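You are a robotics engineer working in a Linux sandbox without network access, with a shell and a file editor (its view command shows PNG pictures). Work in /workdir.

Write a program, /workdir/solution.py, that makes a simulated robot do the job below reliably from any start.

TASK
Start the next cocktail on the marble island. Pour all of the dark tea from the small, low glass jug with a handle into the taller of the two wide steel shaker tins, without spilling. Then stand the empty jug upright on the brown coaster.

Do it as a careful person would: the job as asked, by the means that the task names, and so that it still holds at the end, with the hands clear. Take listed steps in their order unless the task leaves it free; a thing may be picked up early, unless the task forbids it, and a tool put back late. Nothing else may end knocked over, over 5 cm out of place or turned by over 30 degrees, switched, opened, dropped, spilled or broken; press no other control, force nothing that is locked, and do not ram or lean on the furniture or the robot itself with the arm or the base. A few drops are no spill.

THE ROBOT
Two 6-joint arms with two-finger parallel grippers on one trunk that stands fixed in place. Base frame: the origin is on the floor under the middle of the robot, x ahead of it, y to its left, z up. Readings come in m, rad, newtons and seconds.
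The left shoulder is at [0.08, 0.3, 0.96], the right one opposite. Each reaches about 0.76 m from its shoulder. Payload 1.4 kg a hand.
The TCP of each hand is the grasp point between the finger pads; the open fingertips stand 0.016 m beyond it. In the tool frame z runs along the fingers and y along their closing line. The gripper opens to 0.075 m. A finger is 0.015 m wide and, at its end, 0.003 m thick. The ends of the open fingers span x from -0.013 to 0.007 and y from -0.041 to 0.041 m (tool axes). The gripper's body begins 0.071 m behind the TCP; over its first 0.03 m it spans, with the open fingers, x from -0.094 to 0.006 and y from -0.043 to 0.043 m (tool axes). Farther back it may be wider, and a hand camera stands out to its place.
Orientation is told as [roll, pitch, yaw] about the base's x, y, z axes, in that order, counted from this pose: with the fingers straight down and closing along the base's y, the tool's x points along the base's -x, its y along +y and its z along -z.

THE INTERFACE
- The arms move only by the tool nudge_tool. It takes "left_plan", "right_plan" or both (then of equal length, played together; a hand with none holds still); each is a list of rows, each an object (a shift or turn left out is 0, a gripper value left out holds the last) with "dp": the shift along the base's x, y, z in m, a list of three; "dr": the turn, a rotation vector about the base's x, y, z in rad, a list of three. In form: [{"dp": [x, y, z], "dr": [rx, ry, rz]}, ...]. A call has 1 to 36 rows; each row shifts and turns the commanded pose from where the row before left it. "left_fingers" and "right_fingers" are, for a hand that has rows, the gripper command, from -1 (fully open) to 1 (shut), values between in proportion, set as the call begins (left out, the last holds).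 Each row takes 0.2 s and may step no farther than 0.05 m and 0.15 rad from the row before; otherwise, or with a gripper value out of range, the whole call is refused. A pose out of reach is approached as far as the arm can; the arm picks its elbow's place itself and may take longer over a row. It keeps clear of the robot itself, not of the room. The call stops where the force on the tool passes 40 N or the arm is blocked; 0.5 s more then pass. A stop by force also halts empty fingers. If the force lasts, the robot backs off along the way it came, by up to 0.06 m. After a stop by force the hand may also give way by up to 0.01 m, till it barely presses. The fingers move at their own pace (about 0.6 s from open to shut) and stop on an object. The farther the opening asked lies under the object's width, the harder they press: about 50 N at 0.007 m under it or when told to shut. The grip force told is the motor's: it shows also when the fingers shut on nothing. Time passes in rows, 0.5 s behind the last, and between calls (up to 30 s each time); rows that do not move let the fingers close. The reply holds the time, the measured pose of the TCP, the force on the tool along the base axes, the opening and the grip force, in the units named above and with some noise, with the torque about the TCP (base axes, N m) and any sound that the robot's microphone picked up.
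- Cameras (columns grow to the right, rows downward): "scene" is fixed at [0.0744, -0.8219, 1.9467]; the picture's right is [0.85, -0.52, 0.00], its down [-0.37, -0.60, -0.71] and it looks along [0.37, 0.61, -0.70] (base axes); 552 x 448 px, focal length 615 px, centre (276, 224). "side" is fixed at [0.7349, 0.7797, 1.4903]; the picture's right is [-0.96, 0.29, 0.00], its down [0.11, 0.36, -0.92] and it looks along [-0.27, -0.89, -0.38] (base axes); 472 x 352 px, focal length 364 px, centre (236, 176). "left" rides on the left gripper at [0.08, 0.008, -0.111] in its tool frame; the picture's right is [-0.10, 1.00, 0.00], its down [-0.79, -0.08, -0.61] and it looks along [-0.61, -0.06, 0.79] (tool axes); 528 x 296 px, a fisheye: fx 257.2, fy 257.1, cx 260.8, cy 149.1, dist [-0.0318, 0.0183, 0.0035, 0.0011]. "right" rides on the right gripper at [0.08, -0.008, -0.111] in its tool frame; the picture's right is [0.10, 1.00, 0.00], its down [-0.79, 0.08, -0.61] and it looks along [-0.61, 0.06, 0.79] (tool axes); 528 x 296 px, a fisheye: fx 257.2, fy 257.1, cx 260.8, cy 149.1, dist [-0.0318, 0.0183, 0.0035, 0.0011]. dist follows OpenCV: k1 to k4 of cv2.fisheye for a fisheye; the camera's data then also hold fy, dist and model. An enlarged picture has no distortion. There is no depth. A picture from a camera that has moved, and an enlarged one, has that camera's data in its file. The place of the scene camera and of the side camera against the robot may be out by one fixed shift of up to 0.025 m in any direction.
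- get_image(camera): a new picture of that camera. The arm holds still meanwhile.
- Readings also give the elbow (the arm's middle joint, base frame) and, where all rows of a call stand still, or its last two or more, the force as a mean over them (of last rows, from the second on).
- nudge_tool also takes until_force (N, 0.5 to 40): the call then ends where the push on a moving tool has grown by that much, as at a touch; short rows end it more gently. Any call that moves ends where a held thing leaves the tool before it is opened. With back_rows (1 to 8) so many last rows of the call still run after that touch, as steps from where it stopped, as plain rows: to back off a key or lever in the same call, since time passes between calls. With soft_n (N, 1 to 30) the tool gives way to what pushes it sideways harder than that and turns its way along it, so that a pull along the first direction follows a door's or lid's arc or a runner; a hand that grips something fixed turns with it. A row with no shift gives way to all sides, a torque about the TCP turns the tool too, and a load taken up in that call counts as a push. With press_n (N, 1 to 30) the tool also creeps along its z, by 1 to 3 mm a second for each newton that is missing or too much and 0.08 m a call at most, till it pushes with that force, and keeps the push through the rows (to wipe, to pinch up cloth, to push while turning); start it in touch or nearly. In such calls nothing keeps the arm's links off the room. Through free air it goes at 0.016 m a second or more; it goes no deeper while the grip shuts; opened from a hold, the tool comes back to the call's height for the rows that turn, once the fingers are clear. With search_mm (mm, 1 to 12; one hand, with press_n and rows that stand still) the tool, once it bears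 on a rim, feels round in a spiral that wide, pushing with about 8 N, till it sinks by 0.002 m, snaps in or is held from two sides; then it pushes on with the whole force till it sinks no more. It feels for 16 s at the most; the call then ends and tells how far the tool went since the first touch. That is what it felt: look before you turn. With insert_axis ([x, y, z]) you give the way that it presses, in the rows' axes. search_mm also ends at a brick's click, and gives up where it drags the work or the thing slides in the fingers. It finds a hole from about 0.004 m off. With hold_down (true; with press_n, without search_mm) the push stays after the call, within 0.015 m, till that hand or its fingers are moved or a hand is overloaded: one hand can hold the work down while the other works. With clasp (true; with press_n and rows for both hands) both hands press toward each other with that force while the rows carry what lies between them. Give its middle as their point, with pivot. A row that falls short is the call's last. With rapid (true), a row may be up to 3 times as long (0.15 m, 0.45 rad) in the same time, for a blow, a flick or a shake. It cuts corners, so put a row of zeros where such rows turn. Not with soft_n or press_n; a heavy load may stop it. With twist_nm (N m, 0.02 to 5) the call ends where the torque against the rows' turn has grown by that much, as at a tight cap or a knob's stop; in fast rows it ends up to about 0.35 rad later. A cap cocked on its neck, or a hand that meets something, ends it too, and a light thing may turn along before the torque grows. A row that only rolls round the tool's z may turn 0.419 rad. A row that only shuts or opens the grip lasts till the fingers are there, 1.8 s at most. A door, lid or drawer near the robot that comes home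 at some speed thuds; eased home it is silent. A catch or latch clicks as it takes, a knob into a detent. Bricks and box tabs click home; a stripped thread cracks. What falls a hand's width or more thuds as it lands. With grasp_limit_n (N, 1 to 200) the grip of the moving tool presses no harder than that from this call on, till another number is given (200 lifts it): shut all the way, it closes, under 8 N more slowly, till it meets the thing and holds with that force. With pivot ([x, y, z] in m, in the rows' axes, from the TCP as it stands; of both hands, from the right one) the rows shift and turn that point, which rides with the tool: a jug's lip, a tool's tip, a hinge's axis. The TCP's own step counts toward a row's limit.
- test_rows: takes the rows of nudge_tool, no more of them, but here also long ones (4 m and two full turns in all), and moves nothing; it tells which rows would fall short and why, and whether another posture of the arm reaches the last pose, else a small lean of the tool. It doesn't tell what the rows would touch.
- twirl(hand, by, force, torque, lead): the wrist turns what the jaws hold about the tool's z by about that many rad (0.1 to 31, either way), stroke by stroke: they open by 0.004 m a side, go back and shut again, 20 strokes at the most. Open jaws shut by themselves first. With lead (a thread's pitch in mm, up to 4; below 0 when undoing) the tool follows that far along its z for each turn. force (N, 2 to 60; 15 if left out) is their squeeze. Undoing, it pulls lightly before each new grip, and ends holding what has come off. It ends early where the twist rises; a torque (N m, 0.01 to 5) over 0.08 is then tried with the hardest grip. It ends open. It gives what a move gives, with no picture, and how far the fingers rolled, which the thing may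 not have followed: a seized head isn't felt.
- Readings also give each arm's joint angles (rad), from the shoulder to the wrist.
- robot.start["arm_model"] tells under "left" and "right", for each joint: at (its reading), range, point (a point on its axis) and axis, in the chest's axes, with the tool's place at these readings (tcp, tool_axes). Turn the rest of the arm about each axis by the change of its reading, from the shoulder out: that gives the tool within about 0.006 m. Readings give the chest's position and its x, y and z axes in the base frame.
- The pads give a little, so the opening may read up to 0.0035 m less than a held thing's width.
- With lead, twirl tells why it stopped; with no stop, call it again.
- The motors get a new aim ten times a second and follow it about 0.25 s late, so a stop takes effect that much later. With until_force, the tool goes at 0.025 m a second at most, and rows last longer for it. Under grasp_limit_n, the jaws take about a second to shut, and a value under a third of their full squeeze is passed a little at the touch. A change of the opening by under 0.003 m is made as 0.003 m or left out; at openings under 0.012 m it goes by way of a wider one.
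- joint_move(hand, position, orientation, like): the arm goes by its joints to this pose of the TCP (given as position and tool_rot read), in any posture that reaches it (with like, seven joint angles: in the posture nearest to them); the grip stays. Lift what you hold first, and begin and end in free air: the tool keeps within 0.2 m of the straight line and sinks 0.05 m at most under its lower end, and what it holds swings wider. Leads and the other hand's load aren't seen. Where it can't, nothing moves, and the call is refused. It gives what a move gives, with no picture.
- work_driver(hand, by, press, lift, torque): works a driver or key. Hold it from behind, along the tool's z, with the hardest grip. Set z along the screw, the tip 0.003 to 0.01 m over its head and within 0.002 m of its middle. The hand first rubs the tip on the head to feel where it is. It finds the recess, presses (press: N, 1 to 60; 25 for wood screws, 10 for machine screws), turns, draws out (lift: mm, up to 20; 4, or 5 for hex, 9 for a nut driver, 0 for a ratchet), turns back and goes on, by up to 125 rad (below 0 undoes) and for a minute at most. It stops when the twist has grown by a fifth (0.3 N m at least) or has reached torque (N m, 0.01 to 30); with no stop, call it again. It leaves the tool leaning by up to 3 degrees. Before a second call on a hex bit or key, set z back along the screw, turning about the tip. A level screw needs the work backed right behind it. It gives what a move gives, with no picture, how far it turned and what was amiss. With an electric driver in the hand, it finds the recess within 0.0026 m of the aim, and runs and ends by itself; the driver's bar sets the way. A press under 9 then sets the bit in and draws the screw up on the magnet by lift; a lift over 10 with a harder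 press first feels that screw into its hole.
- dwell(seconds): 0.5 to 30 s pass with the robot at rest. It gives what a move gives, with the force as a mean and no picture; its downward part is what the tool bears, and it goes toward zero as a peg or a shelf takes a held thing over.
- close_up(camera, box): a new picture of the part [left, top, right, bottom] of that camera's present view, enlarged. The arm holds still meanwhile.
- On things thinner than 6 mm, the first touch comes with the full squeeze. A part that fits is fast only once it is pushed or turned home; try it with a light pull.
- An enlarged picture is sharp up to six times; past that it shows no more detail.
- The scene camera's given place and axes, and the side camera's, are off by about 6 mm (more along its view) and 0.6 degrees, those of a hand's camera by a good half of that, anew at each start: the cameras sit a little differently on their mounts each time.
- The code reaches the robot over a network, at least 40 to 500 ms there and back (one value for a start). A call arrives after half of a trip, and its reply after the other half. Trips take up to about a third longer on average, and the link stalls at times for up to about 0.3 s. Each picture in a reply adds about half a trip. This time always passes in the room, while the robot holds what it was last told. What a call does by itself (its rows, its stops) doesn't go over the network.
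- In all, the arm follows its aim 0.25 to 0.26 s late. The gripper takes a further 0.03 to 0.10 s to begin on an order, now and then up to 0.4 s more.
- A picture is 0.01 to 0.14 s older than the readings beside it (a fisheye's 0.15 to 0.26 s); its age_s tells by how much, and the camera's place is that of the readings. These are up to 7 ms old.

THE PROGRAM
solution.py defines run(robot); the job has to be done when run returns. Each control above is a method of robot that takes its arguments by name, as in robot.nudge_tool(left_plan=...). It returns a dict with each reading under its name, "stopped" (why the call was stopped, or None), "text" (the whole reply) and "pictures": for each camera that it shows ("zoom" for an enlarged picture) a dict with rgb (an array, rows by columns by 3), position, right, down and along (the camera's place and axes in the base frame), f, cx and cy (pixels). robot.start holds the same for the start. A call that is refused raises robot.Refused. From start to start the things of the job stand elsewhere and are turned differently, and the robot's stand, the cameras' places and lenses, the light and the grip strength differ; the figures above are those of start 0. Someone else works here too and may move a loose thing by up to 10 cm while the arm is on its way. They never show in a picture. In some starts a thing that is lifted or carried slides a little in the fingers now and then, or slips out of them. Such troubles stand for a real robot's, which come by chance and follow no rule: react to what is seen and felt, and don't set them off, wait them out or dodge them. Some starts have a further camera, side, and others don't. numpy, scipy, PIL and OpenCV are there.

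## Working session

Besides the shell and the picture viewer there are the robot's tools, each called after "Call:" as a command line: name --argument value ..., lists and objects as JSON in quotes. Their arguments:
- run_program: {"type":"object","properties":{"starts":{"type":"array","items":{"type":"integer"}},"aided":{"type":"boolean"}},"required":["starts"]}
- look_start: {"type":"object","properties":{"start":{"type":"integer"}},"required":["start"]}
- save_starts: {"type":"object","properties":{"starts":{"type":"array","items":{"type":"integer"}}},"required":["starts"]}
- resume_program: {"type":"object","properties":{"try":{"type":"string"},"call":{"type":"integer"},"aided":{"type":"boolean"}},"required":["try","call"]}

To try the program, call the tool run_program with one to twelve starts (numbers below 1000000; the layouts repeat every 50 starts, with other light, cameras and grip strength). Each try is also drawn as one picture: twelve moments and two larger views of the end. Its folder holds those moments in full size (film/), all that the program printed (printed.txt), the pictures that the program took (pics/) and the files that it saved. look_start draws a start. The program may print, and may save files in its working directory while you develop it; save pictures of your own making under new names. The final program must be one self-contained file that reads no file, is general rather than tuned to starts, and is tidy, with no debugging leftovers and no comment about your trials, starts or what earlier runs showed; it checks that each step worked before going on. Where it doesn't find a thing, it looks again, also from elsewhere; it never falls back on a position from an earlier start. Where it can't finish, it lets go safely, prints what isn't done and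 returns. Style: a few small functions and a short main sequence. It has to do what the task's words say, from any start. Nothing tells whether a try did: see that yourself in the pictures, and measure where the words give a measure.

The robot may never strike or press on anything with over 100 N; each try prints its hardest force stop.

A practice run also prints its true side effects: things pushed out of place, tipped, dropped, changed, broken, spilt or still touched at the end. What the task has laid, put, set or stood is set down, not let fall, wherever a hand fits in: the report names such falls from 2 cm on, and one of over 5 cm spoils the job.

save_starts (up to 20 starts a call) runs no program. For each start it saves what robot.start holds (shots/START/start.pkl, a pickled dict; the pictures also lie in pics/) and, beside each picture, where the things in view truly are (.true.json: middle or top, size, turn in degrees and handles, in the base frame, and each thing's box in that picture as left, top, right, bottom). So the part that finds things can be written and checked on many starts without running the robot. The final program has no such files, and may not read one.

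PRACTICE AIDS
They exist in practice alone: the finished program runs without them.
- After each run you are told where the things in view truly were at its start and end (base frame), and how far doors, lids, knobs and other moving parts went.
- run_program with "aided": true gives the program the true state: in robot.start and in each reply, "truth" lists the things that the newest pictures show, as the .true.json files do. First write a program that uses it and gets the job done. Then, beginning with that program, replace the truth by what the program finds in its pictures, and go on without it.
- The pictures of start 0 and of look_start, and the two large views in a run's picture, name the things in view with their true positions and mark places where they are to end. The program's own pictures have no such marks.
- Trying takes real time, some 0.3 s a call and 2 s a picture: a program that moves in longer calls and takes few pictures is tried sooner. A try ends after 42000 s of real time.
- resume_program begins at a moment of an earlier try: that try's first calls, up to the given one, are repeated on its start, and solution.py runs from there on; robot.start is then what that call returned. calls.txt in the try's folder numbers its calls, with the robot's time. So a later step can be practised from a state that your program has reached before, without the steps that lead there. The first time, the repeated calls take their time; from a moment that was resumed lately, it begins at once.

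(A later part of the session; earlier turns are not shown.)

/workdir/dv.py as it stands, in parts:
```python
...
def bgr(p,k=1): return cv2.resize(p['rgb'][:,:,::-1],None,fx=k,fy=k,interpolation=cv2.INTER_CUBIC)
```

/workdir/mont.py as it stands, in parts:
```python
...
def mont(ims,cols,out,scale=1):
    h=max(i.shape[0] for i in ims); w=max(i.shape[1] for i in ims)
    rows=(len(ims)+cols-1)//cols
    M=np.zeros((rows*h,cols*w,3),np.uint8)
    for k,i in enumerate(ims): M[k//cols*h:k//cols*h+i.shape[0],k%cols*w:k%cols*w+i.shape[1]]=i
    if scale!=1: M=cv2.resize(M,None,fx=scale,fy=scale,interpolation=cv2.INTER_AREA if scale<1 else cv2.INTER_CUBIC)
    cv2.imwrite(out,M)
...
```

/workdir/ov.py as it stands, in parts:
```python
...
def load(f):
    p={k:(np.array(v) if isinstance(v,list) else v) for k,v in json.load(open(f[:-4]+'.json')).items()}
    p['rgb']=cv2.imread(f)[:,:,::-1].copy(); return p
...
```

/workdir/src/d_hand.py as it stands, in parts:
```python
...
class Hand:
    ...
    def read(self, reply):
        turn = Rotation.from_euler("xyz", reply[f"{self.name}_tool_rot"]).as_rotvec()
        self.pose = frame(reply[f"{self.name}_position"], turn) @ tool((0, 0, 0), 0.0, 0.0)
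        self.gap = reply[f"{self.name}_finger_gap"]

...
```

```bash
cd /workdir && ls && cat src/a_geom.py
```

```text
aided_main.py
dev_head.py
dv.py
e1.py
e2.py
e3.py
feas.py
feas2.py
fit0.py
kin.py
lay.py
mont.py
ov.py
pics
runs
shots
solution.py
src
start0
t1.py
tplan.py
v
"""Pour the tea from the glass jug into the tall shaker tin, then stand the jug on the coaster.

The jug is wider than the gripper opens, so it is held by its handle and tipped sideways. If the
handle does not face the pouring hand, the jug is first turned on the counter. Poses are 4x4
matrices in the base frame; a thing's origin is the middle of its foot, and the jug's x axis points
from the handle to the spout.
"""
from itertools import product

import cv2
import numpy as np
from scipy.spatial.transform import Rotation

UP = np.array([0.0, 0.0, 1.0])
COUNTER_Z = 0.915
JUG_RIM, JUG_WALL, JUG_HEIGHT = 0.046, 0.041, 0.066
TIN_RIM, TIN_HEIGHT = 0.0465, 0.175
COASTER_RADIUS, COASTER_HEIGHT = 0.05, 0.006
SHOULDER = {"left": np.array([0.06, 0.3, 0.96]), "right": np.array([0.06, -0.3, 0.96])}
CLEARANCE = 0.015


class Trouble(Exception):
    """A step did not work and cannot be put right."""


# ---------------------------------------------------------------- poses

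def frame(position=(0, 0, 0), rotvec=(0, 0, 0)):
    """Pose (or stack of poses) from a position and a rotation vector."""
    position, rotvec = np.broadcast_arrays(np.asarray(position, float), np.asarray(rotvec, float))
    stack = position.shape[:-1]
    pose = np.zeros(stack + (4, 4))
    pose[..., :3, :3] = Rotation.from_rotvec(rotvec.reshape(-1, 3).copy()).as_matrix().reshape(stack + (3, 3))
    pose[..., :3, 3], pose[..., 3, 3] = position, 1
    return pose


def level(angle):
    """Horizontal unit vector(s) at this angle from the x axis."""
    return np.stack([np.cos(angle), np.sin(angle), np.zeros_like(angle, float)], -1)


def upright(position, yaw=0.0):
    return frame(position, np.multiply.outer(yaw, UP))


def tool(position, heading, tilt):
    """Hand pose with the fingers raised by tilt from straight down, towards the heading."""
    return upright(position, heading) @ frame(rotvec=(0, np.pi - tilt, 0))


def shifted(pose, by):
    return frame(by) @ pose


def apply(pose, points):
    return points @ pose[..., :3, :3].swapaxes(-1, -2) + pose[..., None, :3, 3]


def place_of(pose):
    return pose[..., :3, 3]


def angle_of(vector):
    return np.arctan2(vector[..., 1], vector[..., 0])


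def yaw_of(pose):
    return angle_of(pose[..., :3, 0])


def wrap(angle):
    return (angle + np.pi) % (2 * np.pi) - np.pi


def apart(a, b):
    """Horizontal distance between two poses."""
    return np.linalg.norm((place_of(a) - place_of(b))[..., :2], axis=-1)


def step_between(a, b):
    """Shift and turn (base axes) that lead from pose a to pose b."""
    turn = b[..., :3, :3] @ a[..., :3, :3].swapaxes(-1, -2)
    return place_of(b) - place_of(a), Rotation.from_matrix(turn).as_rotvec()


def along(waypoints, at):
    """Poses on the straight legs through the waypoints, at these fractional indices."""
    waypoints = np.asarray(waypoints)
    leg = np.minimum(np.asarray(at).astype(int), len(waypoints) - 2)
    shift, turn = step_between(waypoints[leg], waypoints[leg + 1])
    part = (at - leg)[:, None]
    poses = frame(rotvec=part * turn) @ waypoints[leg]
    poses[:, :3, 3] = place_of(waypoints[leg]) + part * shift
    return poses


# ---------------------------------------------------------------- reach and clearance

HANDLE_GRIP = tool((-0.059, 0, 0.044), 0.0, np.radians(60))
HAND_BALLS = np.array([
    [-0.003, 0, 0.0, 0.02], [-0.02, 0, -0.035, 0.035], [-0.02, 0, -0.075, 0.05], [-0.065, 0, -0.07, 0.05],
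    [-0.044, 0, -0.125, 0.04], [-0.044, 0, -0.17, 0.05], [0.08, 0, -0.111, 0.018], [0.04, 0, -0.115, 0.012]])
JUG_POINTS = np.concatenate([radius * level(np.linspace(0, 2 * np.pi, 16, endpoint=False)) + height * UP
                             for radius, height in ((JUG_WALL, 0), (JUG_WALL, 0.03), (JUG_RIM, JUG_HEIGHT))])


def wall_grip(angle, side):
    """Pinch on the jug's wall at this angle from the spout, the jug to the right (1) or left (-1)."""
    return tool(JUG_WALL * level(angle) + 0.061 * UP, angle - side * np.pi / 2, np.radians(60))


def arm_slack(name, poses):
    """Reach to spare in m (0.1 m for each rad to a joint's end), and balls round the forearm."""
    upper, fore, link = 0.264, 0.2522, 0.0737
    wrist = place_of(poses) - 0.044 * poses[..., :3, 0] - 0.167 * poses[..., :3, 2] - SHOULDER[name]
    out = level(angle_of(wrist))
    across = np.cross(UP, out)
    fingers, camera_side = poses[..., :3, 2], poses[..., :3, 0]
    pitch = np.arctan2((fingers * out).sum(-1), fingers[..., 2]) % (2 * np.pi)
    sway = np.arcsin(np.clip((fingers * across).sum(-1), -1, 1))
    forward = (wrist * out).sum(-1) - 0.02 - link * np.sin(pitch)
    height = wrist[..., 2] - link * np.cos(pitch)
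    span = np.hypot(forward, height)
    bend = np.arccos(np.clip((span ** 2 - upper ** 2 - fore ** 2) / (2 * upper * fore), -1, 1))
    lean = np.arctan2(forward, height) - np.arctan2(fore * np.sin(bend), upper + fore * np.cos(bend))
    unrolled = np.cos(pitch)[..., None] * out - np.sin(pitch)[..., None] * UP
    roll = np.arccos(np.clip((camera_side * unrolled).sum(-1), -1, 1))
    joints = np.minimum.reduce([1.536 - abs(pitch - lean - bend - 0.24), 1.536 - abs(sway), 2.059 - roll, 2.8 - bend])
    back = np.array([0.0, 0.07, 0.14])
    forearm = (SHOULDER[name] + (0.02 + forward[..., None] - back * np.sin(lean + bend)[..., None])[..., None] * out[..., None, :]
               + (height[..., None] - back * np.cos(lean + bend)[..., None])[..., None] * UP)
    return np.minimum(upper + fore - span, 0.1 * joints), forearm


def gap_to(posts, points, radii=0.0):
    """Least distance from balls to upright cylinders (x, y, radius, top)."""
    gap = np.full(points.shape[:-2], np.inf)
    for x, y, radius, top in posts:
        beside, above = np.hypot(points[..., 0] - x, points[..., 1] - y) - radius, points[..., 2] - top
        distance = np.hypot(np.maximum(beside, 0), np.maximum(above, 0)) + np.minimum(np.maximum(beside, above), 0)
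        gap = np.minimum(gap, (distance - radii).min(-1))
    return gap


def margin(name, poses, posts):
    """How safely the arm takes these poses, in m: below 0 it falls short or comes too near a post."""
    slack, forearm = arm_slack(name, poses)
    gap = np.minimum(gap_to(posts, apply(poses, HAND_BALLS[:, :3]), HAND_BALLS[:, 3]), gap_to(posts, forearm, 0.04))
    return np.minimum(slack - 0.004, gap - CLEARANCE)


def path_margin(name, waypoints, posts, grip=None):
    """The same for a whole path, with the jug in the hand if a grip is given."""
    poses = along(waypoints, np.linspace(0, len(waypoints) - 1, 10 * len(waypoints))[2:])
    least = margin(name, poses, posts).min()
    if grip is not None:
        least = min(least, gap_to(posts, apply(poses @ np.linalg.inv(grip), JUG_POINTS)).min() - 0.008)
    return least


# ---------------------------------------------------------------- plans

POUR_TILTS = np.radians(np.arange(0, 121, 10.0))
LIP_HEIGHTS = np.array([0.085, 0.083, 0.078, 0.071, 0.062, 0.052, 0.041, 0.032, 0.026, 0.023, 0.023, 0.023, 0.023])


def pour_poses(tin, headings, swings, short, ahead=0.0):
    """Jug poses that tip it to its right with the lip over the tin's middle.

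    The heading and the lip's place on the rim (its swing towards the spout) each run from a first
    to a last value; short draws the lip towards the arm while the jug is still high.
    """
    part = np.linspace(0, 1, len(POUR_TILTS))
    heading = headings[0] + part * (headings[1] - headings[0])
    lip_angle = swings[0] + part * (swings[1] - swings[0]) - np.pi / 2
    outward = level(heading + lip_angle)
    inward = -level(angle_of(place_of(tin) - SHOULDER["right"]))
    pulled = short * np.interp(POUR_TILTS, np.radians([0, 25, 60, 90]), [3, 1, 1, 0])
    lip = place_of(tin) + np.outer(TIN_HEIGHT + LIP_HEIGHTS, UP) + np.outer(pulled, inward) + ahead * outward
    tipped = frame(lip, POUR_TILTS[:, None] * np.cross(UP, outward))
    return tipped @ upright((0, 0, 0), heading) @ frame(-JUG_RIM * level(lip_angle) - JUG_HEIGHT * UP)


def plan_pour(tin, grip, posts):
    """The settings of pour_poses that leave the right arm most to spare, and their margin."""
    radial = angle_of(place_of(tin) - SHOULDER["right"])
    headings = radial + np.radians([-35, -20, -10, 0, 15])
    options = list(product(product(headings, headings), product(np.radians([-35, -20]), np.radians([-15, -5, 5])),
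                           (0.0, 0.008, 0.016)))
    margins = margin("right", np.array([pour_poses(tin, *option) for option in options]) @ grip, posts).min(-1)
    strain = np.array([0.4 * short + 0.003 * abs(h[1] - h[0]) - 0.002 * s[0] for h, s, short in options])
    best = np.argmax(np.minimum(margins, 0.015) - strain)
    return options[best], margins[best]


def lifted(name, pose, height=0.025):
    """The pose raised, and drawn in a little since the arm reaches less far higher up."""
    return shifted(pose, height * (UP - 0.5 * level(angle_of(place_of(pose) - SHOULDER[name]))))


def hold_margin(name, jugs, grip, posts):
    """Margin for holding the jug where it stands and just above."""
    poses = jugs @ grip
    return np.minimum(margin(name, poses, posts), margin(name, lifted(name, poses, 0.04), posts))


def free_spots(jug, tin, coaster):
    """Places near the jug, in the strip between tin and coaster, where it can stand and be turned."""
    x, y, z = place_of(jug)
    nearest = min(x, place_of(coaster)[0] + 0.03)
    spots = upright([(u, y + v, z) for u in np.linspace(nearest, x, 4) for v in np.arange(-0.08, 0.081, 0.02)])
    free = (apart(spots, tin) > 0.15) & (apart(spots, coaster) > 0.115)
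    between = (place_of(spots)[:, 1] > place_of(tin)[1]) & (place_of(spots)[:, 1] < place_of(coaster)[1])
    return np.concatenate([place_of(spots[free & between]), [place_of(jug)]])


def plan_turn(jug, spots, posts, taker):
    """The hand, grip and new pose for one move of the jug that turns its handle towards the taker."""
    grips = [HANDLE_GRIP] + [wall_grip(sign * angle, side) for angle in np.radians(np.arange(35, 136, 10.0))
                             for sign in (1, -1) for side in (1, -1)]
    yaws = np.radians(np.arange(-180, 180, 6.0))
    goals = upright(np.repeat(spots, len(yaws), 0), np.tile(yaws, len(spots)))
    askew = abs(wrap(yaw_of(goals) - angle_of(place_of(goals) - SHOULDER[taker])))
    ready = hold_margin(taker, goals, HANDLE_GRIP, posts)
    worth = np.minimum(ready, 0.03) - 0.1 * np.maximum(askew - 0.2, 0) - 0.05 * apart(goals, jug)
    worth -= 0.002 * abs(wrap(yaw_of(goals) - yaw_of(jug)))
    options = []
    for name, grip in product(SHOULDER, grips):
        at_pick = hold_margin(name, jug, grip, posts)
        if at_pick > 0:
            least = np.minimum(hold_margin(name, goals, grip, posts), at_pick)
            score = np.where(least > 0, worth + np.minimum(least, 0.02) + 0.01 * (grip is HANDLE_GRIP), -np.inf)
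            options += [(score[k], name, grip, goals[k]) for k in np.argsort(-score)[:5] if least[k] > 0]
    for _, name, grip, goal in sorted(options, key=lambda option: -option[0]):
        if path_margin(name, [lifted(name, jug @ grip), lifted(name, goal @ grip)], posts, grip) > -0.003:
            return name, grip, goal
    raise Trouble("no hand can get hold of the jug")


def plan_landing(name, coaster, grip, posts):
    """The jug's pose on the coaster that this arm reaches best, and its margin."""
    radial = angle_of(place_of(coaster) - SHOULDER[name])
    turn, short = np.array(list(product(np.radians(np.arange(-40, 41, 5.0)), (0.0, 0.005)))).T
    jugs = upright(place_of(coaster) + COASTER_HEIGHT * UP - np.outer(short, level(radial)), radial + turn)
    margins = hold_margin(name, jugs, grip, posts)
    best = np.argmax(np.minimum(margins, 0.02) - 0.8 * short - 0.002 * abs(turn))
    return jugs[best], margins[best]
```

```bash
cd /workdir && cat src/b_fit.py src/d_hand.py aided_main.py && cat dv.py ov.py mont.py
```

```text
# ---------------------------------------------------------------- fitting outlines to pictures

def project(picture, points):
    """Columns and rows at which points appear."""
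    relative = (points - picture["position"]) @ np.array([picture["right"], picture["down"], picture["along"]]).T
    x, y, z = np.moveaxis(relative, -1, 0)
    if "dist" in picture:
        radius = np.hypot(x, y) + 1e-9
        angle = np.arctan2(radius, z)
        scale = angle * np.polyval([*picture["dist"][::-1], 1], angle ** 2) / radius
    else:
        scale = 1 / np.maximum(z, 1e-3)
    return (picture["cx"] - 0.5 + picture["f"] * x * scale,
            picture["cy"] - 0.5 + picture.get("fy", picture["f"]) * y * scale)


def sample(image, columns, rows):
    return cv2.remap(image, columns.astype(np.float32), rows.astype(np.float32), cv2.INTER_LINEAR)


def blurred(image, sigma):
    return cv2.GaussianBlur(image, (0, 0), sigma)


def edge_field(picture, sigma):
    """Direction of edges and thin lines as a doubled-angle vector, whatever their contrast."""
    image = blurred(picture["rgb"].astype(np.float32), 0.7)
    dx, dy = cv2.Sobel(image, -1, 1, 0, scale=1 / 8), cv2.Sobel(image, -1, 0, 1, scale=1 / 8)
    xx, yy, xy = (dx * dx).sum(-1), (dy * dy).sum(-1), (dx * dy).sum(-1)
    energy = xx + yy
    weight = 1 / (energy + 0.5 * blurred(energy, 2.0) + 4 * np.percentile(energy, 25) + 0.5)
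    return blurred(np.dstack([(yy - xx) * weight, -2 * xy * weight]), sigma)


def curve(points):
    """Points along a line, each with the line's direction."""
    direction = np.gradient(points, axis=-2)
    return np.concatenate([points, direction / np.linalg.norm(direction, axis=-1, keepdims=True)], -1)


def ring(radius, height, eye, arc=np.pi, count=48):
    """A level circle as seen from the eyes, or its arc on their side."""
    angles = angle_of(eye)[:, None] + np.linspace(-arc, arc, count)
    return curve(radius * level(angles) + height * UP)


def flanks(profile, eye, count=14):
    """The two silhouette lines of a turned body with this profile (radii, heights)."""
    heights = np.linspace(profile[1][0], profile[1][-1], count)
    radii = np.interp(heights, profile[1], profile[0])
    reach = radii + np.gradient(radii, heights) * (eye[:, 2:] - heights)
    opening = np.arccos(np.clip(reach / np.hypot(eye[:, :1], eye[:, 1:2]), -1, 1))
    return np.concatenate([curve(radii[:, None] * level(angle_of(eye)[:, None] + side * opening) + np.outer(heights, UP))
                           for side in (1, -1)], 1)


def jug_outline(eye):
    return np.concatenate([ring(JUG_RIM - 0.0005, JUG_HEIGHT, eye), ring(JUG_WALL - 0.001, 0.001, eye, 1.2, 28),
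                           flanks(((JUG_WALL, JUG_WALL), (0.006, 0.054)), eye)], 1)


def handle_outline(eye):
    sweep = np.linspace(-1.75, 1.9, 22)
    middle = curve(np.stack([-0.05 - 0.018 * np.cos(sweep) - 0.003 * np.sin(sweep), 0 * sweep, 0.034 + 0.021 * np.sin(sweep)], -1))
    across = np.cross(middle[:, 3:], eye[:, None] - middle[:, :3])
    across *= 0.0028 / np.linalg.norm(across, axis=-1, keepdims=True)
    return np.concatenate([middle + side * np.concatenate([across, 0 * across], -1) for side in (1, -1)], 1)


def whole_jug_outline(eye):
    return np.concatenate([jug_outline(eye), handle_outline(eye)], 1)


def tin_outline(eye):
    return np.concatenate([ring(TIN_RIM, TIN_HEIGHT, eye, 1.5, 30), ring(TIN_RIM, TIN_HEIGHT, -eye, 1.5, 16),
                           flanks(((0.032, 0.038, 0.043, TIN_RIM), (0.015, 0.06, 0.12, 0.172)), eye, 20)], 1)


def coaster_outline(eye):
    return np.concatenate([ring(COASTER_RADIUS, COASTER_HEIGHT, -eye, 1.45, 24), ring(COASTER_RADIUS, 0.0, eye, 1.45, 24)], 1)


def agreement(picture, field, outline, poses):
    """How well the outline at each pose lies on the picture's edges: about 0 by chance, 1 at best."""
    eye = ((picture["position"] - place_of(poses))[:, None] @ poses[:, :3, :3])[:, 0]
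    lines = outline(eye)
    u, v = project(picture, apply(poses, lines[..., :3]))
    u2, v2 = project(picture, apply(poses, lines[..., :3] + 0.001 * lines[..., 3:]))
    du, dv = u2 - u, v2 - v
    seen = sample(field, u, v)
    return ((seen[..., 0] * (du * du - dv * dv) + seen[..., 1] * 2 * du * dv) / (du * du + dv * dv + 1e-12)).mean(-1)


def fit(picture, outline, guess, spread):
    """The pose near the guess that fits best, and its agreement.

    spread gives the expected errors: three shifts and three turns, in the base axes.
    """
    random = np.random.default_rng(0)
    spread = np.asarray(spread, float)
    pixels = picture["f"] / np.linalg.norm(place_of(guess) - picture["position"])

    def pose_at(offsets):
        poses = frame(rotvec=offsets[:, 3:] * spread[3:]) @ guess
        poses[:, :3, 3] = place_of(guess) + offsets[:, :3] * spread[:3]
        return poses

    offsets = random.normal(size=(3000, 6))
    for sigma in np.geomspace(np.clip(0.15 * spread[:3].max() * pixels, 1.0, 4.0), 0.8, 5):
        field = edge_field(picture, sigma)
        for _ in range(3):
            score = agreement(picture, field, outline, pose_at(offsets))
            order = np.argsort(0.004 * (offsets ** 2).sum(1) / sigma - score)[:40]
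            best, quality = offsets[order], score[order[0]]
            parents, a, b = best[random.integers(40, size=(3, 400))]
            offsets = np.concatenate([best, parents + 0.5 * (a - b) + 0.02 * random.normal(size=(400, 6))])
    return pose_at(best[:1])[0], quality


# ---------------------------------------------------------------- moving

class Hand:
    """One arm: its last readings, and smooth moves through waypoints."""

    def __init__(self, robot, name):
        self.robot, self.name = robot, name
        self.rest = tool((0.25, SHOULDER[name][1], 1.02), 0.0, np.radians(25))
        self.grip = None
        self.read(robot.start)
        self.aim = self.pose

    def read(self, reply):
        turn = Rotation.from_euler("xyz", reply[f"{self.name}_tool_rot"]).as_rotvec()
        self.pose = frame(reply[f"{self.name}_position"], turn) @ tool((0, 0, 0), 0.0, 0.0)
        self.gap = reply[f"{self.name}_finger_gap"]

    def send(self, rows, **options):
        reply = self.robot.nudge_tool(**{f"{self.name}_plan": rows}, **options)
        self.read(reply)
        if reply["stopped"] or "out of reach" in reply["text"]:
            self.aim = self.pose
            return False
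        return True

    def move(self, *waypoints, speed=0.15, turn_speed=0.6, correct=1.0):
        """Ease through the waypoints; correct is how much of the arm's present lag is made up."""
        waypoints = np.array([along([self.aim, self.pose], np.array([correct]))[0], *waypoints])
        shift, turn = (np.linalg.norm(step, axis=1) for step in step_between(waypoints[:-1], waypoints[1:]))
        clock = np.cumsum([0, *np.maximum(shift / speed, turn / turn_speed) + 1e-6])
        pieces = int(np.ceil(clock[-1] / 5.8))
        count = int(np.ceil(1.1 * clock[-1] / pieces / 0.2)) + 2
        pace = np.minimum(np.minimum(np.arange(count), np.arange(count)[::-1]) + 1, 3.0)
        part = np.cumsum([0, *pace]) / pace.sum()
        for piece in range(pieces):
            poses = along(waypoints, np.interp((piece + part) / pieces * clock[-1], clock, np.arange(len(clock))))
            self.aim = poses[-1]
            if not self.send([{"dp": dp.tolist(), "dr": dr.tolist()} for dp, dr in zip(*step_between(poses[:-1], poses[1:]))]):
                return False
        return True

    def settle(self, goal, tolerance=0.003, speed=0.05):
        """Move to the goal, and again while the soft joints leave the hand beside it."""
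        self.move(goal, speed=speed)
        for _ in range(2):
            if np.linalg.norm(place_of(goal) - place_of(self.pose)) > tolerance:
                self.move(goal, speed=speed, correct=0.7)

    def open_to(self, gap):
        self.send([{}] * 5, grasp_limit_n=60, **{f"{self.name}_fingers": 1 - 2 * gap / 0.075})

    def travel(self, goal, posts, speed=0.15):
        """Go to the goal by the shortest of a few routes that keeps clear of the posts."""
        def drawn_in(pose, by):
            return shifted(pose, -by * level(angle_of(place_of(pose) - SHOULDER[self.name])))

        routes = [[goal]] + [[drawn_in(self.pose, first), drawn_in(goal, last), goal]
                             for first, last in sorted(product((0, 0.05, 0.1, 0.17), repeat=2), key=sum)]
        margins = [path_margin(self.name, [self.pose, *route], posts, self.grip) for route in routes]
        best = np.argmax(np.minimum(margins, 0.01) - 1e-4 * np.arange(len(routes)))
        if margins[best] < -CLEARANCE:
            raise Trouble(f"the {self.name} arm has no clear way")
        self.move(*routes[best], speed=speed)
        if np.linalg.norm(place_of(goal) - place_of(self.pose)) > 0.04:
            raise Trouble(f"the {self.name} arm did not get where it was sent")

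import pickle
LOG=[]
def zoom_on(robot,camera,picture,point,size):
    u,v=project(picture,point); h=picture['f']*size/np.linalg.norm(point-picture['position']); H,W=picture['rgb'].shape[:2]
    box=[int(np.clip(u-h,0,W-20)),int(np.clip(v-h*0.8,0,H-20)),int(np.clip(u+h,20,W)),int(np.clip(v+h*0.8,20,H))]
    return robot.close_up(camera=camera,box=box)
TR={}
def note(r):
    for t in r['truth']: TR[t['name']]=t
def things():
    P=lambda n:np.array([*TR[n]['centre'][:2],0.915]); y=np.radians(TR['small glass jug']['yaw'])
    return upright(P('small glass jug')+0.01*level(y),y),upright(P('large shaker tin')),upright(P('coaster')),upright(P('vodka bottle'))
def posts_now():
    _,tin,_,bo=things(); return [(*place_of(tin)[:2],TIN_RIM,1.09),(*place_of(bo)[:2],0.04,1.24)]
def snap(robot,camera,tag,point=None,size=0.08,hand=None):
    r=robot.get_image(camera=camera); note(r); p=r['pictures'][camera]
    z=[zoom_on(robot,camera,p,pt,size)['pictures']['zoom'] for pt in ([] if point is None else point)]
    LOG.append(dict(tag=tag,camera=camera,pic=p,zoom=z,truth=dict(TR),pose=hand and hand.pose,grip=hand and hand.grip,gap=hand and hand.gap))
    t=TR['small glass jug']; s=f"{tag}: jug {t['centre']} yaw {t['yaw']} tilt {t['tilt']} z {t['foot_top_z'][0]}"
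    if hand is not None and hand.grip is not None:
        c=apply(hand.pose@np.linalg.inv(hand.grip),np.array([[-0.01,0,0.0335]]))[0]; s+=f" true-read {((t['centre']-c)*1000).round()} gap {hand.gap}"
    print(s)
def back(pose,by,up=0):
    return shifted(pose,up*UP-by*level(angle_of(pose[:3,2])))
def take(robot,hand,grip):
    jug=things()[0]; posts=posts_now()+[(*place_of(jug)[:2],JUG_RIM,0.982)]
    hand.open_to(0.034)
    g=jug@grip
    first=back(g,0.10,0.03)@frame(rotvec=(0,np.radians(10),0))
    hand.travel(first,posts)
    mid=lambda:[place_of(things()[0])+0.033*UP]
    kind='H' if grip is HANDLE_GRIP else 'W'
    snap(robot,hand.name,'first'+kind,mid(),hand=hand)
    if apart(things()[0],jug)>0.02: print('JUG MOVED'); hand.travel(hand.rest,posts_now()); return False
    if grip is HANDLE_GRIP:
        hand.settle(back(g,0.035,0.005),0.006); snap(robot,hand.name,'nearH',mid(),hand=hand)
    else:
        hand.move(back(g,0.06,0.035)); hand.settle(back(g,0,0.035),0.006); snap(robot,hand.name,'nearW',mid(),hand=hand)
    hand.settle(g); snap(robot,hand.name,'at'+kind,mid(),hand=hand)
    hand.open_to(0); hand.grip=np.linalg.inv(jug)@hand.pose
    snap(robot,hand.name,'shut'+kind,hand=hand)
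    hand.move(lifted(hand.name,hand.pose,0.035),speed=0.05)
    snap(robot,hand.name,'lift'+kind,mid(),hand=hand)
    return True
def put(robot,hand,jug,handle):
    g=jug@hand.grip
    hand.travel(lifted(hand.name,g),posts_now(),speed=0.08)
    hand.settle(shifted(g,0.012*UP),0.004)
    snap(robot,hand.name,'over',[place_of(jug)+0.03*UP],hand=hand)
    aim=hand.pose
    for k in range(7):
        aim=shifted(aim,-0.006*UP); hand.move(aim,speed=0.03,correct=float(k==0))
        lag=hand.pose[2,3]-aim[2,3]; print('  down',round(1000*(hand.pose[2,3]-g[2,3])),'lag',round(lag*1000))
        if lag>0.009: break
    snap(robot,hand.name,'down',hand=hand)
    hand.open_to(0.034); hand.grip=None
    hand.move(*([back(hand.pose,0.06,0.02)] if handle else [back(hand.pose,0,0.04),back(hand.pose,0.09,0.05)]),speed=0.06)
    snap(robot,hand.name,'off',hand=hand)
    hand.travel(hand.rest,posts_now())
def survey(robot,tag):
    jug,tin,co,_=things()
    snap(robot,'scene',tag,[place_of(jug)+0.03*UP]+([place_of(tin)+0.175*UP,place_of(co)] if tag=='survey' else []),0.1)
    if 'side' in robot.start['pictures']: snap(robot,'side',tag,[place_of(jug)+0.03*UP],0.1)
def job(robot):
    note(robot.start); H={n:Hand(robot,n) for n in SHOULDER}; right=H['right']
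    for h in H.values(): h.move(h.rest)
    survey(robot,'survey')
    for k in range(6):
        jug,tin,co,_=things()
        if hold_margin('right',jug,HANDLE_GRIP,posts_now())>0.004:
            if take(robot,right,HANDLE_GRIP): break
            continue
        n,g,goal=plan_turn(jug,free_spots(jug,tin,co),posts_now(),'right'); print('turn',n,place_of(goal),np.degrees(yaw_of(goal)))
        if take(robot,H[n],g): put(robot,H[n],goal,g is HANDLE_GRIP); survey(robot,'turned')
    start=jug; tin=things()[1]
    opt,m=plan_pour(tin,right.grip,posts_now()); P=pour_poses(tin,*opt)@right.grip
    beside=shifted(P[0],0.09*level(yaw_of(P[0]@np.linalg.inv(right.grip))+np.radians(115)))
    right.travel(beside,posts_now(),speed=0.08)
    inhand=lambda:place_of(right.pose@np.linalg.inv(right.grip))+0.03*UP
    snap(robot,'right','beside',[place_of(tin)+0.165*UP,inhand()],hand=right)
    tin=things()[1]; opt,m=plan_pour(tin,right.grip,posts_now()); print('pour',opt,m); P=pour_poses(tin,*opt,ahead=AHEAD)@right.grip
    right.move(P[0],P[1],speed=0.06,turn_speed=0.3); right.settle(P[2],0.005)
    snap(robot,'right','ready',[place_of(tin)+0.165*UP,inhand()],hand=right)
    c=apply(right.pose@np.linalg.inv(right.grip),np.array([[-0.01,0,0.0335]]))[0]
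    P=shifted(P,c-TR['small glass jug']['centre']); right.settle(P[2],0.005)
    for a,b in ((3,10),(10,13)):
        print('  ok',right.move(*P[a:b],turn_speed=0.22,correct=0.5),(1000*(place_of(right.pose)-place_of(P[b-1]))).round())
        snap(robot,'right',f'pour{b}',hand=right)
    robot.dwell(seconds=3); snap(robot,'right','drained',[inhand()],hand=right)
    print('  ok',right.move(*P[11::-1],turn_speed=0.5,correct=0.0)); right.travel(beside,posts_now())
    hand=right; land,m=plan_landing('right',things()[2],right.grip,posts_now())
    if m<0:
        s=place_of(start); spot=upright(s,0.0); put(robot,right,spot,True); survey(robot,'empty'); hand=H['left']; take(robot,hand,HANDLE_GRIP)
        land,m=plan_landing('left',things()[2],hand.grip,posts_now())
    look=back(land@hand.grip,0.06,0.06)
    hand.travel(look,posts_now()); snap(robot,hand.name,'coaster',[place_of(things()[2])],hand=hand)
    land,m=plan_landing(hand.name,things()[2],hand.grip,posts_now())
    put(robot,hand,land,True); survey(robot,'end')
AHEAD=0.0
def run(robot):
    try: job(robot)
    except Trouble as e: print('TROUBLE',e)
    finally: pickle.dump(LOG,open('log.pkl','wb'))
import glob,json,pickle,time,sys
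for _f in sorted(glob.glob('src/[a-c]_*.py')): exec(open(_f).read())
from ov import load
from mont import mont
np.set_printoptions(precision=3,suppress=True,linewidth=200)
def draw(im,p,outline,pose,col=(0,255,0),k=1):
    eye=((p['position']-place_of(pose))@pose[:3,:3])[None]
    u,v=project(p,apply(pose,outline(eye)[0,:,:3]))
    for a,b in zip(u,v):
        if abs(a)<1e4 and abs(b)<1e4: cv2.circle(im,(int(((a+.5)*k-.5)*16),int(((b+.5)*k-.5)*16)),14,col,-1,cv2.LINE_AA,4)
def bgr(p,k=1): return cv2.resize(p['rgb'][:,:,::-1],None,fx=k,fy=k,interpolation=cv2.INTER_CUBIC)
import json,cv2,numpy as np
from scipy.optimize import least_squares
def load(f):
    p={k:(np.array(v) if isinstance(v,list) else v) for k,v in json.load(open(f[:-4]+'.json')).items()}
    p['rgb']=cv2.imread(f)[:,:,::-1].copy(); return p
def proj(p,X):
    d=np.asarray(X)-p['position']; z=d@p['along']
    return np.stack([p['cx']+p['f']*(d@p['right'])/z,p['cy']+p['f']*(d@p['down'])/z],-1)
if __name__=='__main__':
    for k,f in enumerate(['runs/004_start0/pics/003_zoom.png','runs/004_start8/pics/003_zoom.png']):
        p=load(f); im=p['rgb'][:,:,::-1]
        x0,y0=(70,60) if k==0 else (130,30)
        c=cv2.resize(im[y0:y0+270,x0:x0+290],None,fx=3,fy=3,interpolation=cv2.INTER_CUBIC)
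        c=cv2.convertScaleAbs(c,alpha=1.8,beta=-70 if k==0 else -40)
        for g in range(0,290,20):
            cv2.putText(c,str(g+x0),(g*3,10),0,0.35,(0,255,255)); cv2.putText(c,str(g+y0),(0,g*3),0,0.35,(0,255,255))
            for h in range(0,290,20): cv2.circle(c,(g*3+1,h*3+1),1,(0,0,255),-1)
        cv2.imwrite(f'v/t{k}.png',c)
    cv2.imwrite('v/a.png',np.hstack([cv2.imread('v/t0.png'),cv2.imread('v/t1.png')]))
import sys,cv2,numpy as np
def mont(ims,cols,out,scale=1):
    h=max(i.shape[0] for i in ims); w=max(i.shape[1] for i in ims)
    rows=(len(ims)+cols-1)//cols
    M=np.zeros((rows*h,cols*w,3),np.uint8)
    for k,i in enumerate(ims): M[k//cols*h:k//cols*h+i.shape[0],k%cols*w:k%cols*w+i.shape[1]]=i
    if scale!=1: M=cv2.resize(M,None,fx=scale,fy=scale,interpolation=cv2.INTER_AREA if scale<1 else cv2.INTER_CUBIC)
    cv2.imwrite(out,M)
if __name__=='__main__':
    ims=[]
    for f in sys.argv[4:]:
        i=cv2.imread(f); cv2.putText(i,f[-28:],(3,14),0,0.45,(0,255,255),1); ims.append(i)
    mont(ims,int(sys.argv[2]),sys.argv[1],float(sys.argv[3]))
```

```bash
cd /workdir && ls runs runs/008_start0 runs/008_start0/film && nproc && free -g && cat runs/008_start8/printed.txt | head -80
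```

```text
runs:
003_start0
003_start3
003_start4
004_start0
004_start8
005_start0
006_start0
007_start0
007_start2
008_start0
008_start8

runs/008_start0:
calls.txt
film
film.png
log.pkl
pics
printed.txt
solution.py

runs/008_start0/film:
00_0s.png
01_6s.png
02_13s.png
03_26s.png
04_31s.png
05_42s.png
06_49s.png
07_64s.png
08_70s.png
09_80s.png
10_90s.png
11_92s.png
2
               total        used        free      shared  buff/cache   available
Mem:               3           0           3           0           0           3
Swap:              0           0           0
survey: jug [0.588, 0.004, 0.948] yaw 90.0 tilt 0 z 0.915
survey: jug [0.588, 0.004, 0.948] yaw 90.0 tilt 0 z 0.915
turn left [0.53133333 0.034      0.915     ] 36.0
firstW: jug [0.588, 0.004, 0.948] yaw 90.0 tilt 0 z 0.915
nearW: jug [0.588, 0.004, 0.948] yaw 90.0 tilt 0 z 0.915
atW: jug [0.588, 0.004, 0.948] yaw 90.0 tilt 0 z 0.915
shutW: jug [0.59, 0.001, 0.951] yaw 89.0 tilt 3 z 0.913 true-read [ 2. -3.  2.] gap 0.0065
liftW: jug [0.573, 0.008, 0.956] yaw 89.0 tilt 12 z 0.908 true-read [ 1. -8. -4.] gap 0.0054
over: jug [0.512, 0.021, 0.957] yaw 34.0 tilt 13 z 0.908 true-read [-10.  -8.  -2.] gap 0.0051
  down 10 lag 5
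  down 9 lag 9
down: jug [0.518, 0.017, 0.956] yaw 34.0 tilt 12 z 0.91 true-read [-9. -8. -2.] gap 0.0051
off: jug [0.512, 0.016, 0.948] yaw 31.0 tilt 0 z 0.915
turned: jug [0.512, 0.016, 0.948] yaw 31.0 tilt 0 z 0.915
turned: jug [0.512, 0.016, 0.948] yaw 31.0 tilt 0 z 0.915
firstH: jug [0.512, 0.016, 0.948] yaw 31.0 tilt 0 z 0.915
nearH: jug [0.512, 0.016, 0.948] yaw 31.0 tilt 0 z 0.915
atH: jug [0.512, 0.016, 0.948] yaw 31.0 tilt 0 z 0.915
shutH: jug [0.509, 0.022, 0.95] yaw 33.0 tilt 3 z 0.913 true-read [-3.  6.  1.] gap 0.0067
liftH: jug [0.488, 0.006, 0.951] yaw 33.0 tilt 4 z 0.912 true-read [-3.  4. -1.] gap 0.0067
beside: jug [0.526, 0.002, 1.15] yaw 2.0 tilt 4 z 1.112 true-read [-4.  5. -2.] gap 0.0067
pour ((np.float64(-0.02549821744484959), np.float64(-0.287297605243999)), (np.float64(-0.3490658503988659), np.float64(-0.08726646259971647)), 0.0) 0.008858353868082883
ready: jug [0.56, -0.076, 1.15] yaw -4.0 tilt 19 z 1.098 true-read [-6.  8.  1.] gap 0.0067
  ok True [ 5.  1. 24.]
pour10: jug [0.56, -0.103, 1.19] yaw -26.0 tilt 91 z 1.132 true-read [-8.  9.  9.] gap 0.0065
  ok True [ 5.  1. 13.]
pour13: jug [0.549, -0.129, 1.192] yaw -28.0 tilt 120 z 1.13 true-read [-9.  6. 13.] gap 0.0065
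drained: jug [0.549, -0.129, 1.192] yaw -27.0 tilt 120 z 1.129 true-read [-9.  6. 13.] gap 0.0065
  ok True
coaster: jug [0.426, 0.141, 1.014] yaw 50.0 tilt 2 z 0.979 true-read [-2.  6. -1.] gap 0.0065
over: jug [0.464, 0.191, 0.964] yaw 51.0 tilt 3 z 0.928 true-read [-2.  6. -2.] gap 0.0065
  down 11 lag 6
  down 9 lag 9
down: jug [0.466, 0.194, 0.963] yaw 51.0 tilt 4 z 0.925 true-read [-3.  5. -1.] gap 0.0065
off: jug [0.469, 0.194, 0.954] yaw 52.0 tilt 0 z 0.921
end: jug [0.469, 0.194, 0.954] yaw 52.0 tilt 0 z 0.921
end: jug [0.469, 0.194, 0.954] yaw 52.0 tilt 0 z 0.921
```

View /workdir/runs/008_start8/film.png

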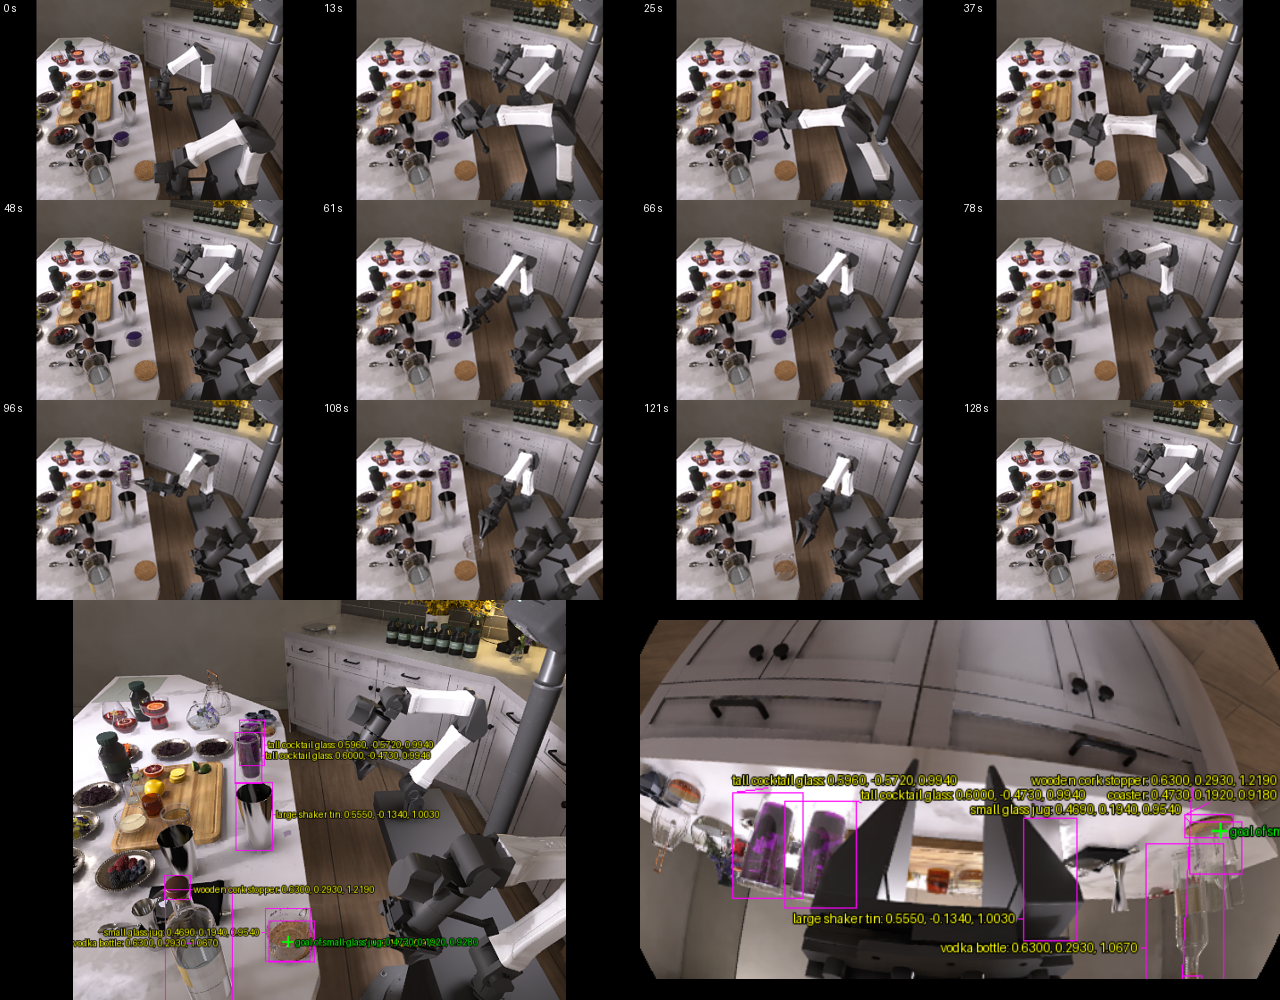

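```bash
cd /workdir && cat > t2.py <<'EOF'
exec(open('dv.py').read())
L=pickle.load(open('runs/008_start8/log.pkl','rb'))
ims=[]
for e in L:
    if e['camera'] in('left','right'):
        im=bgr(e['pic']); cv2.putText(im,e['tag'],(3,14),0,0.5,(0,255,255),1); ims.append(im)
print(len(ims),[e['tag'] for e in L])
mont([ims[i] for i in (0,1,2,4,8,9,10,12,13,14,15,17,18,19,20)],3,'v/a.png')
EOF
python3 t2.py
```

```text
22 ['survey', 'survey', 'firstW', 'nearW', 'atW', 'shutW', 'liftW', 'over', 'down', 'off', 'turned', 'turned', 'firstH', 'nearH', 'atH', 'shutH', 'liftH', 'beside', 'ready', 'pour10', 'pour13', 'drained', 'coaster', 'over', 'down', 'off', 'end', 'end']
```

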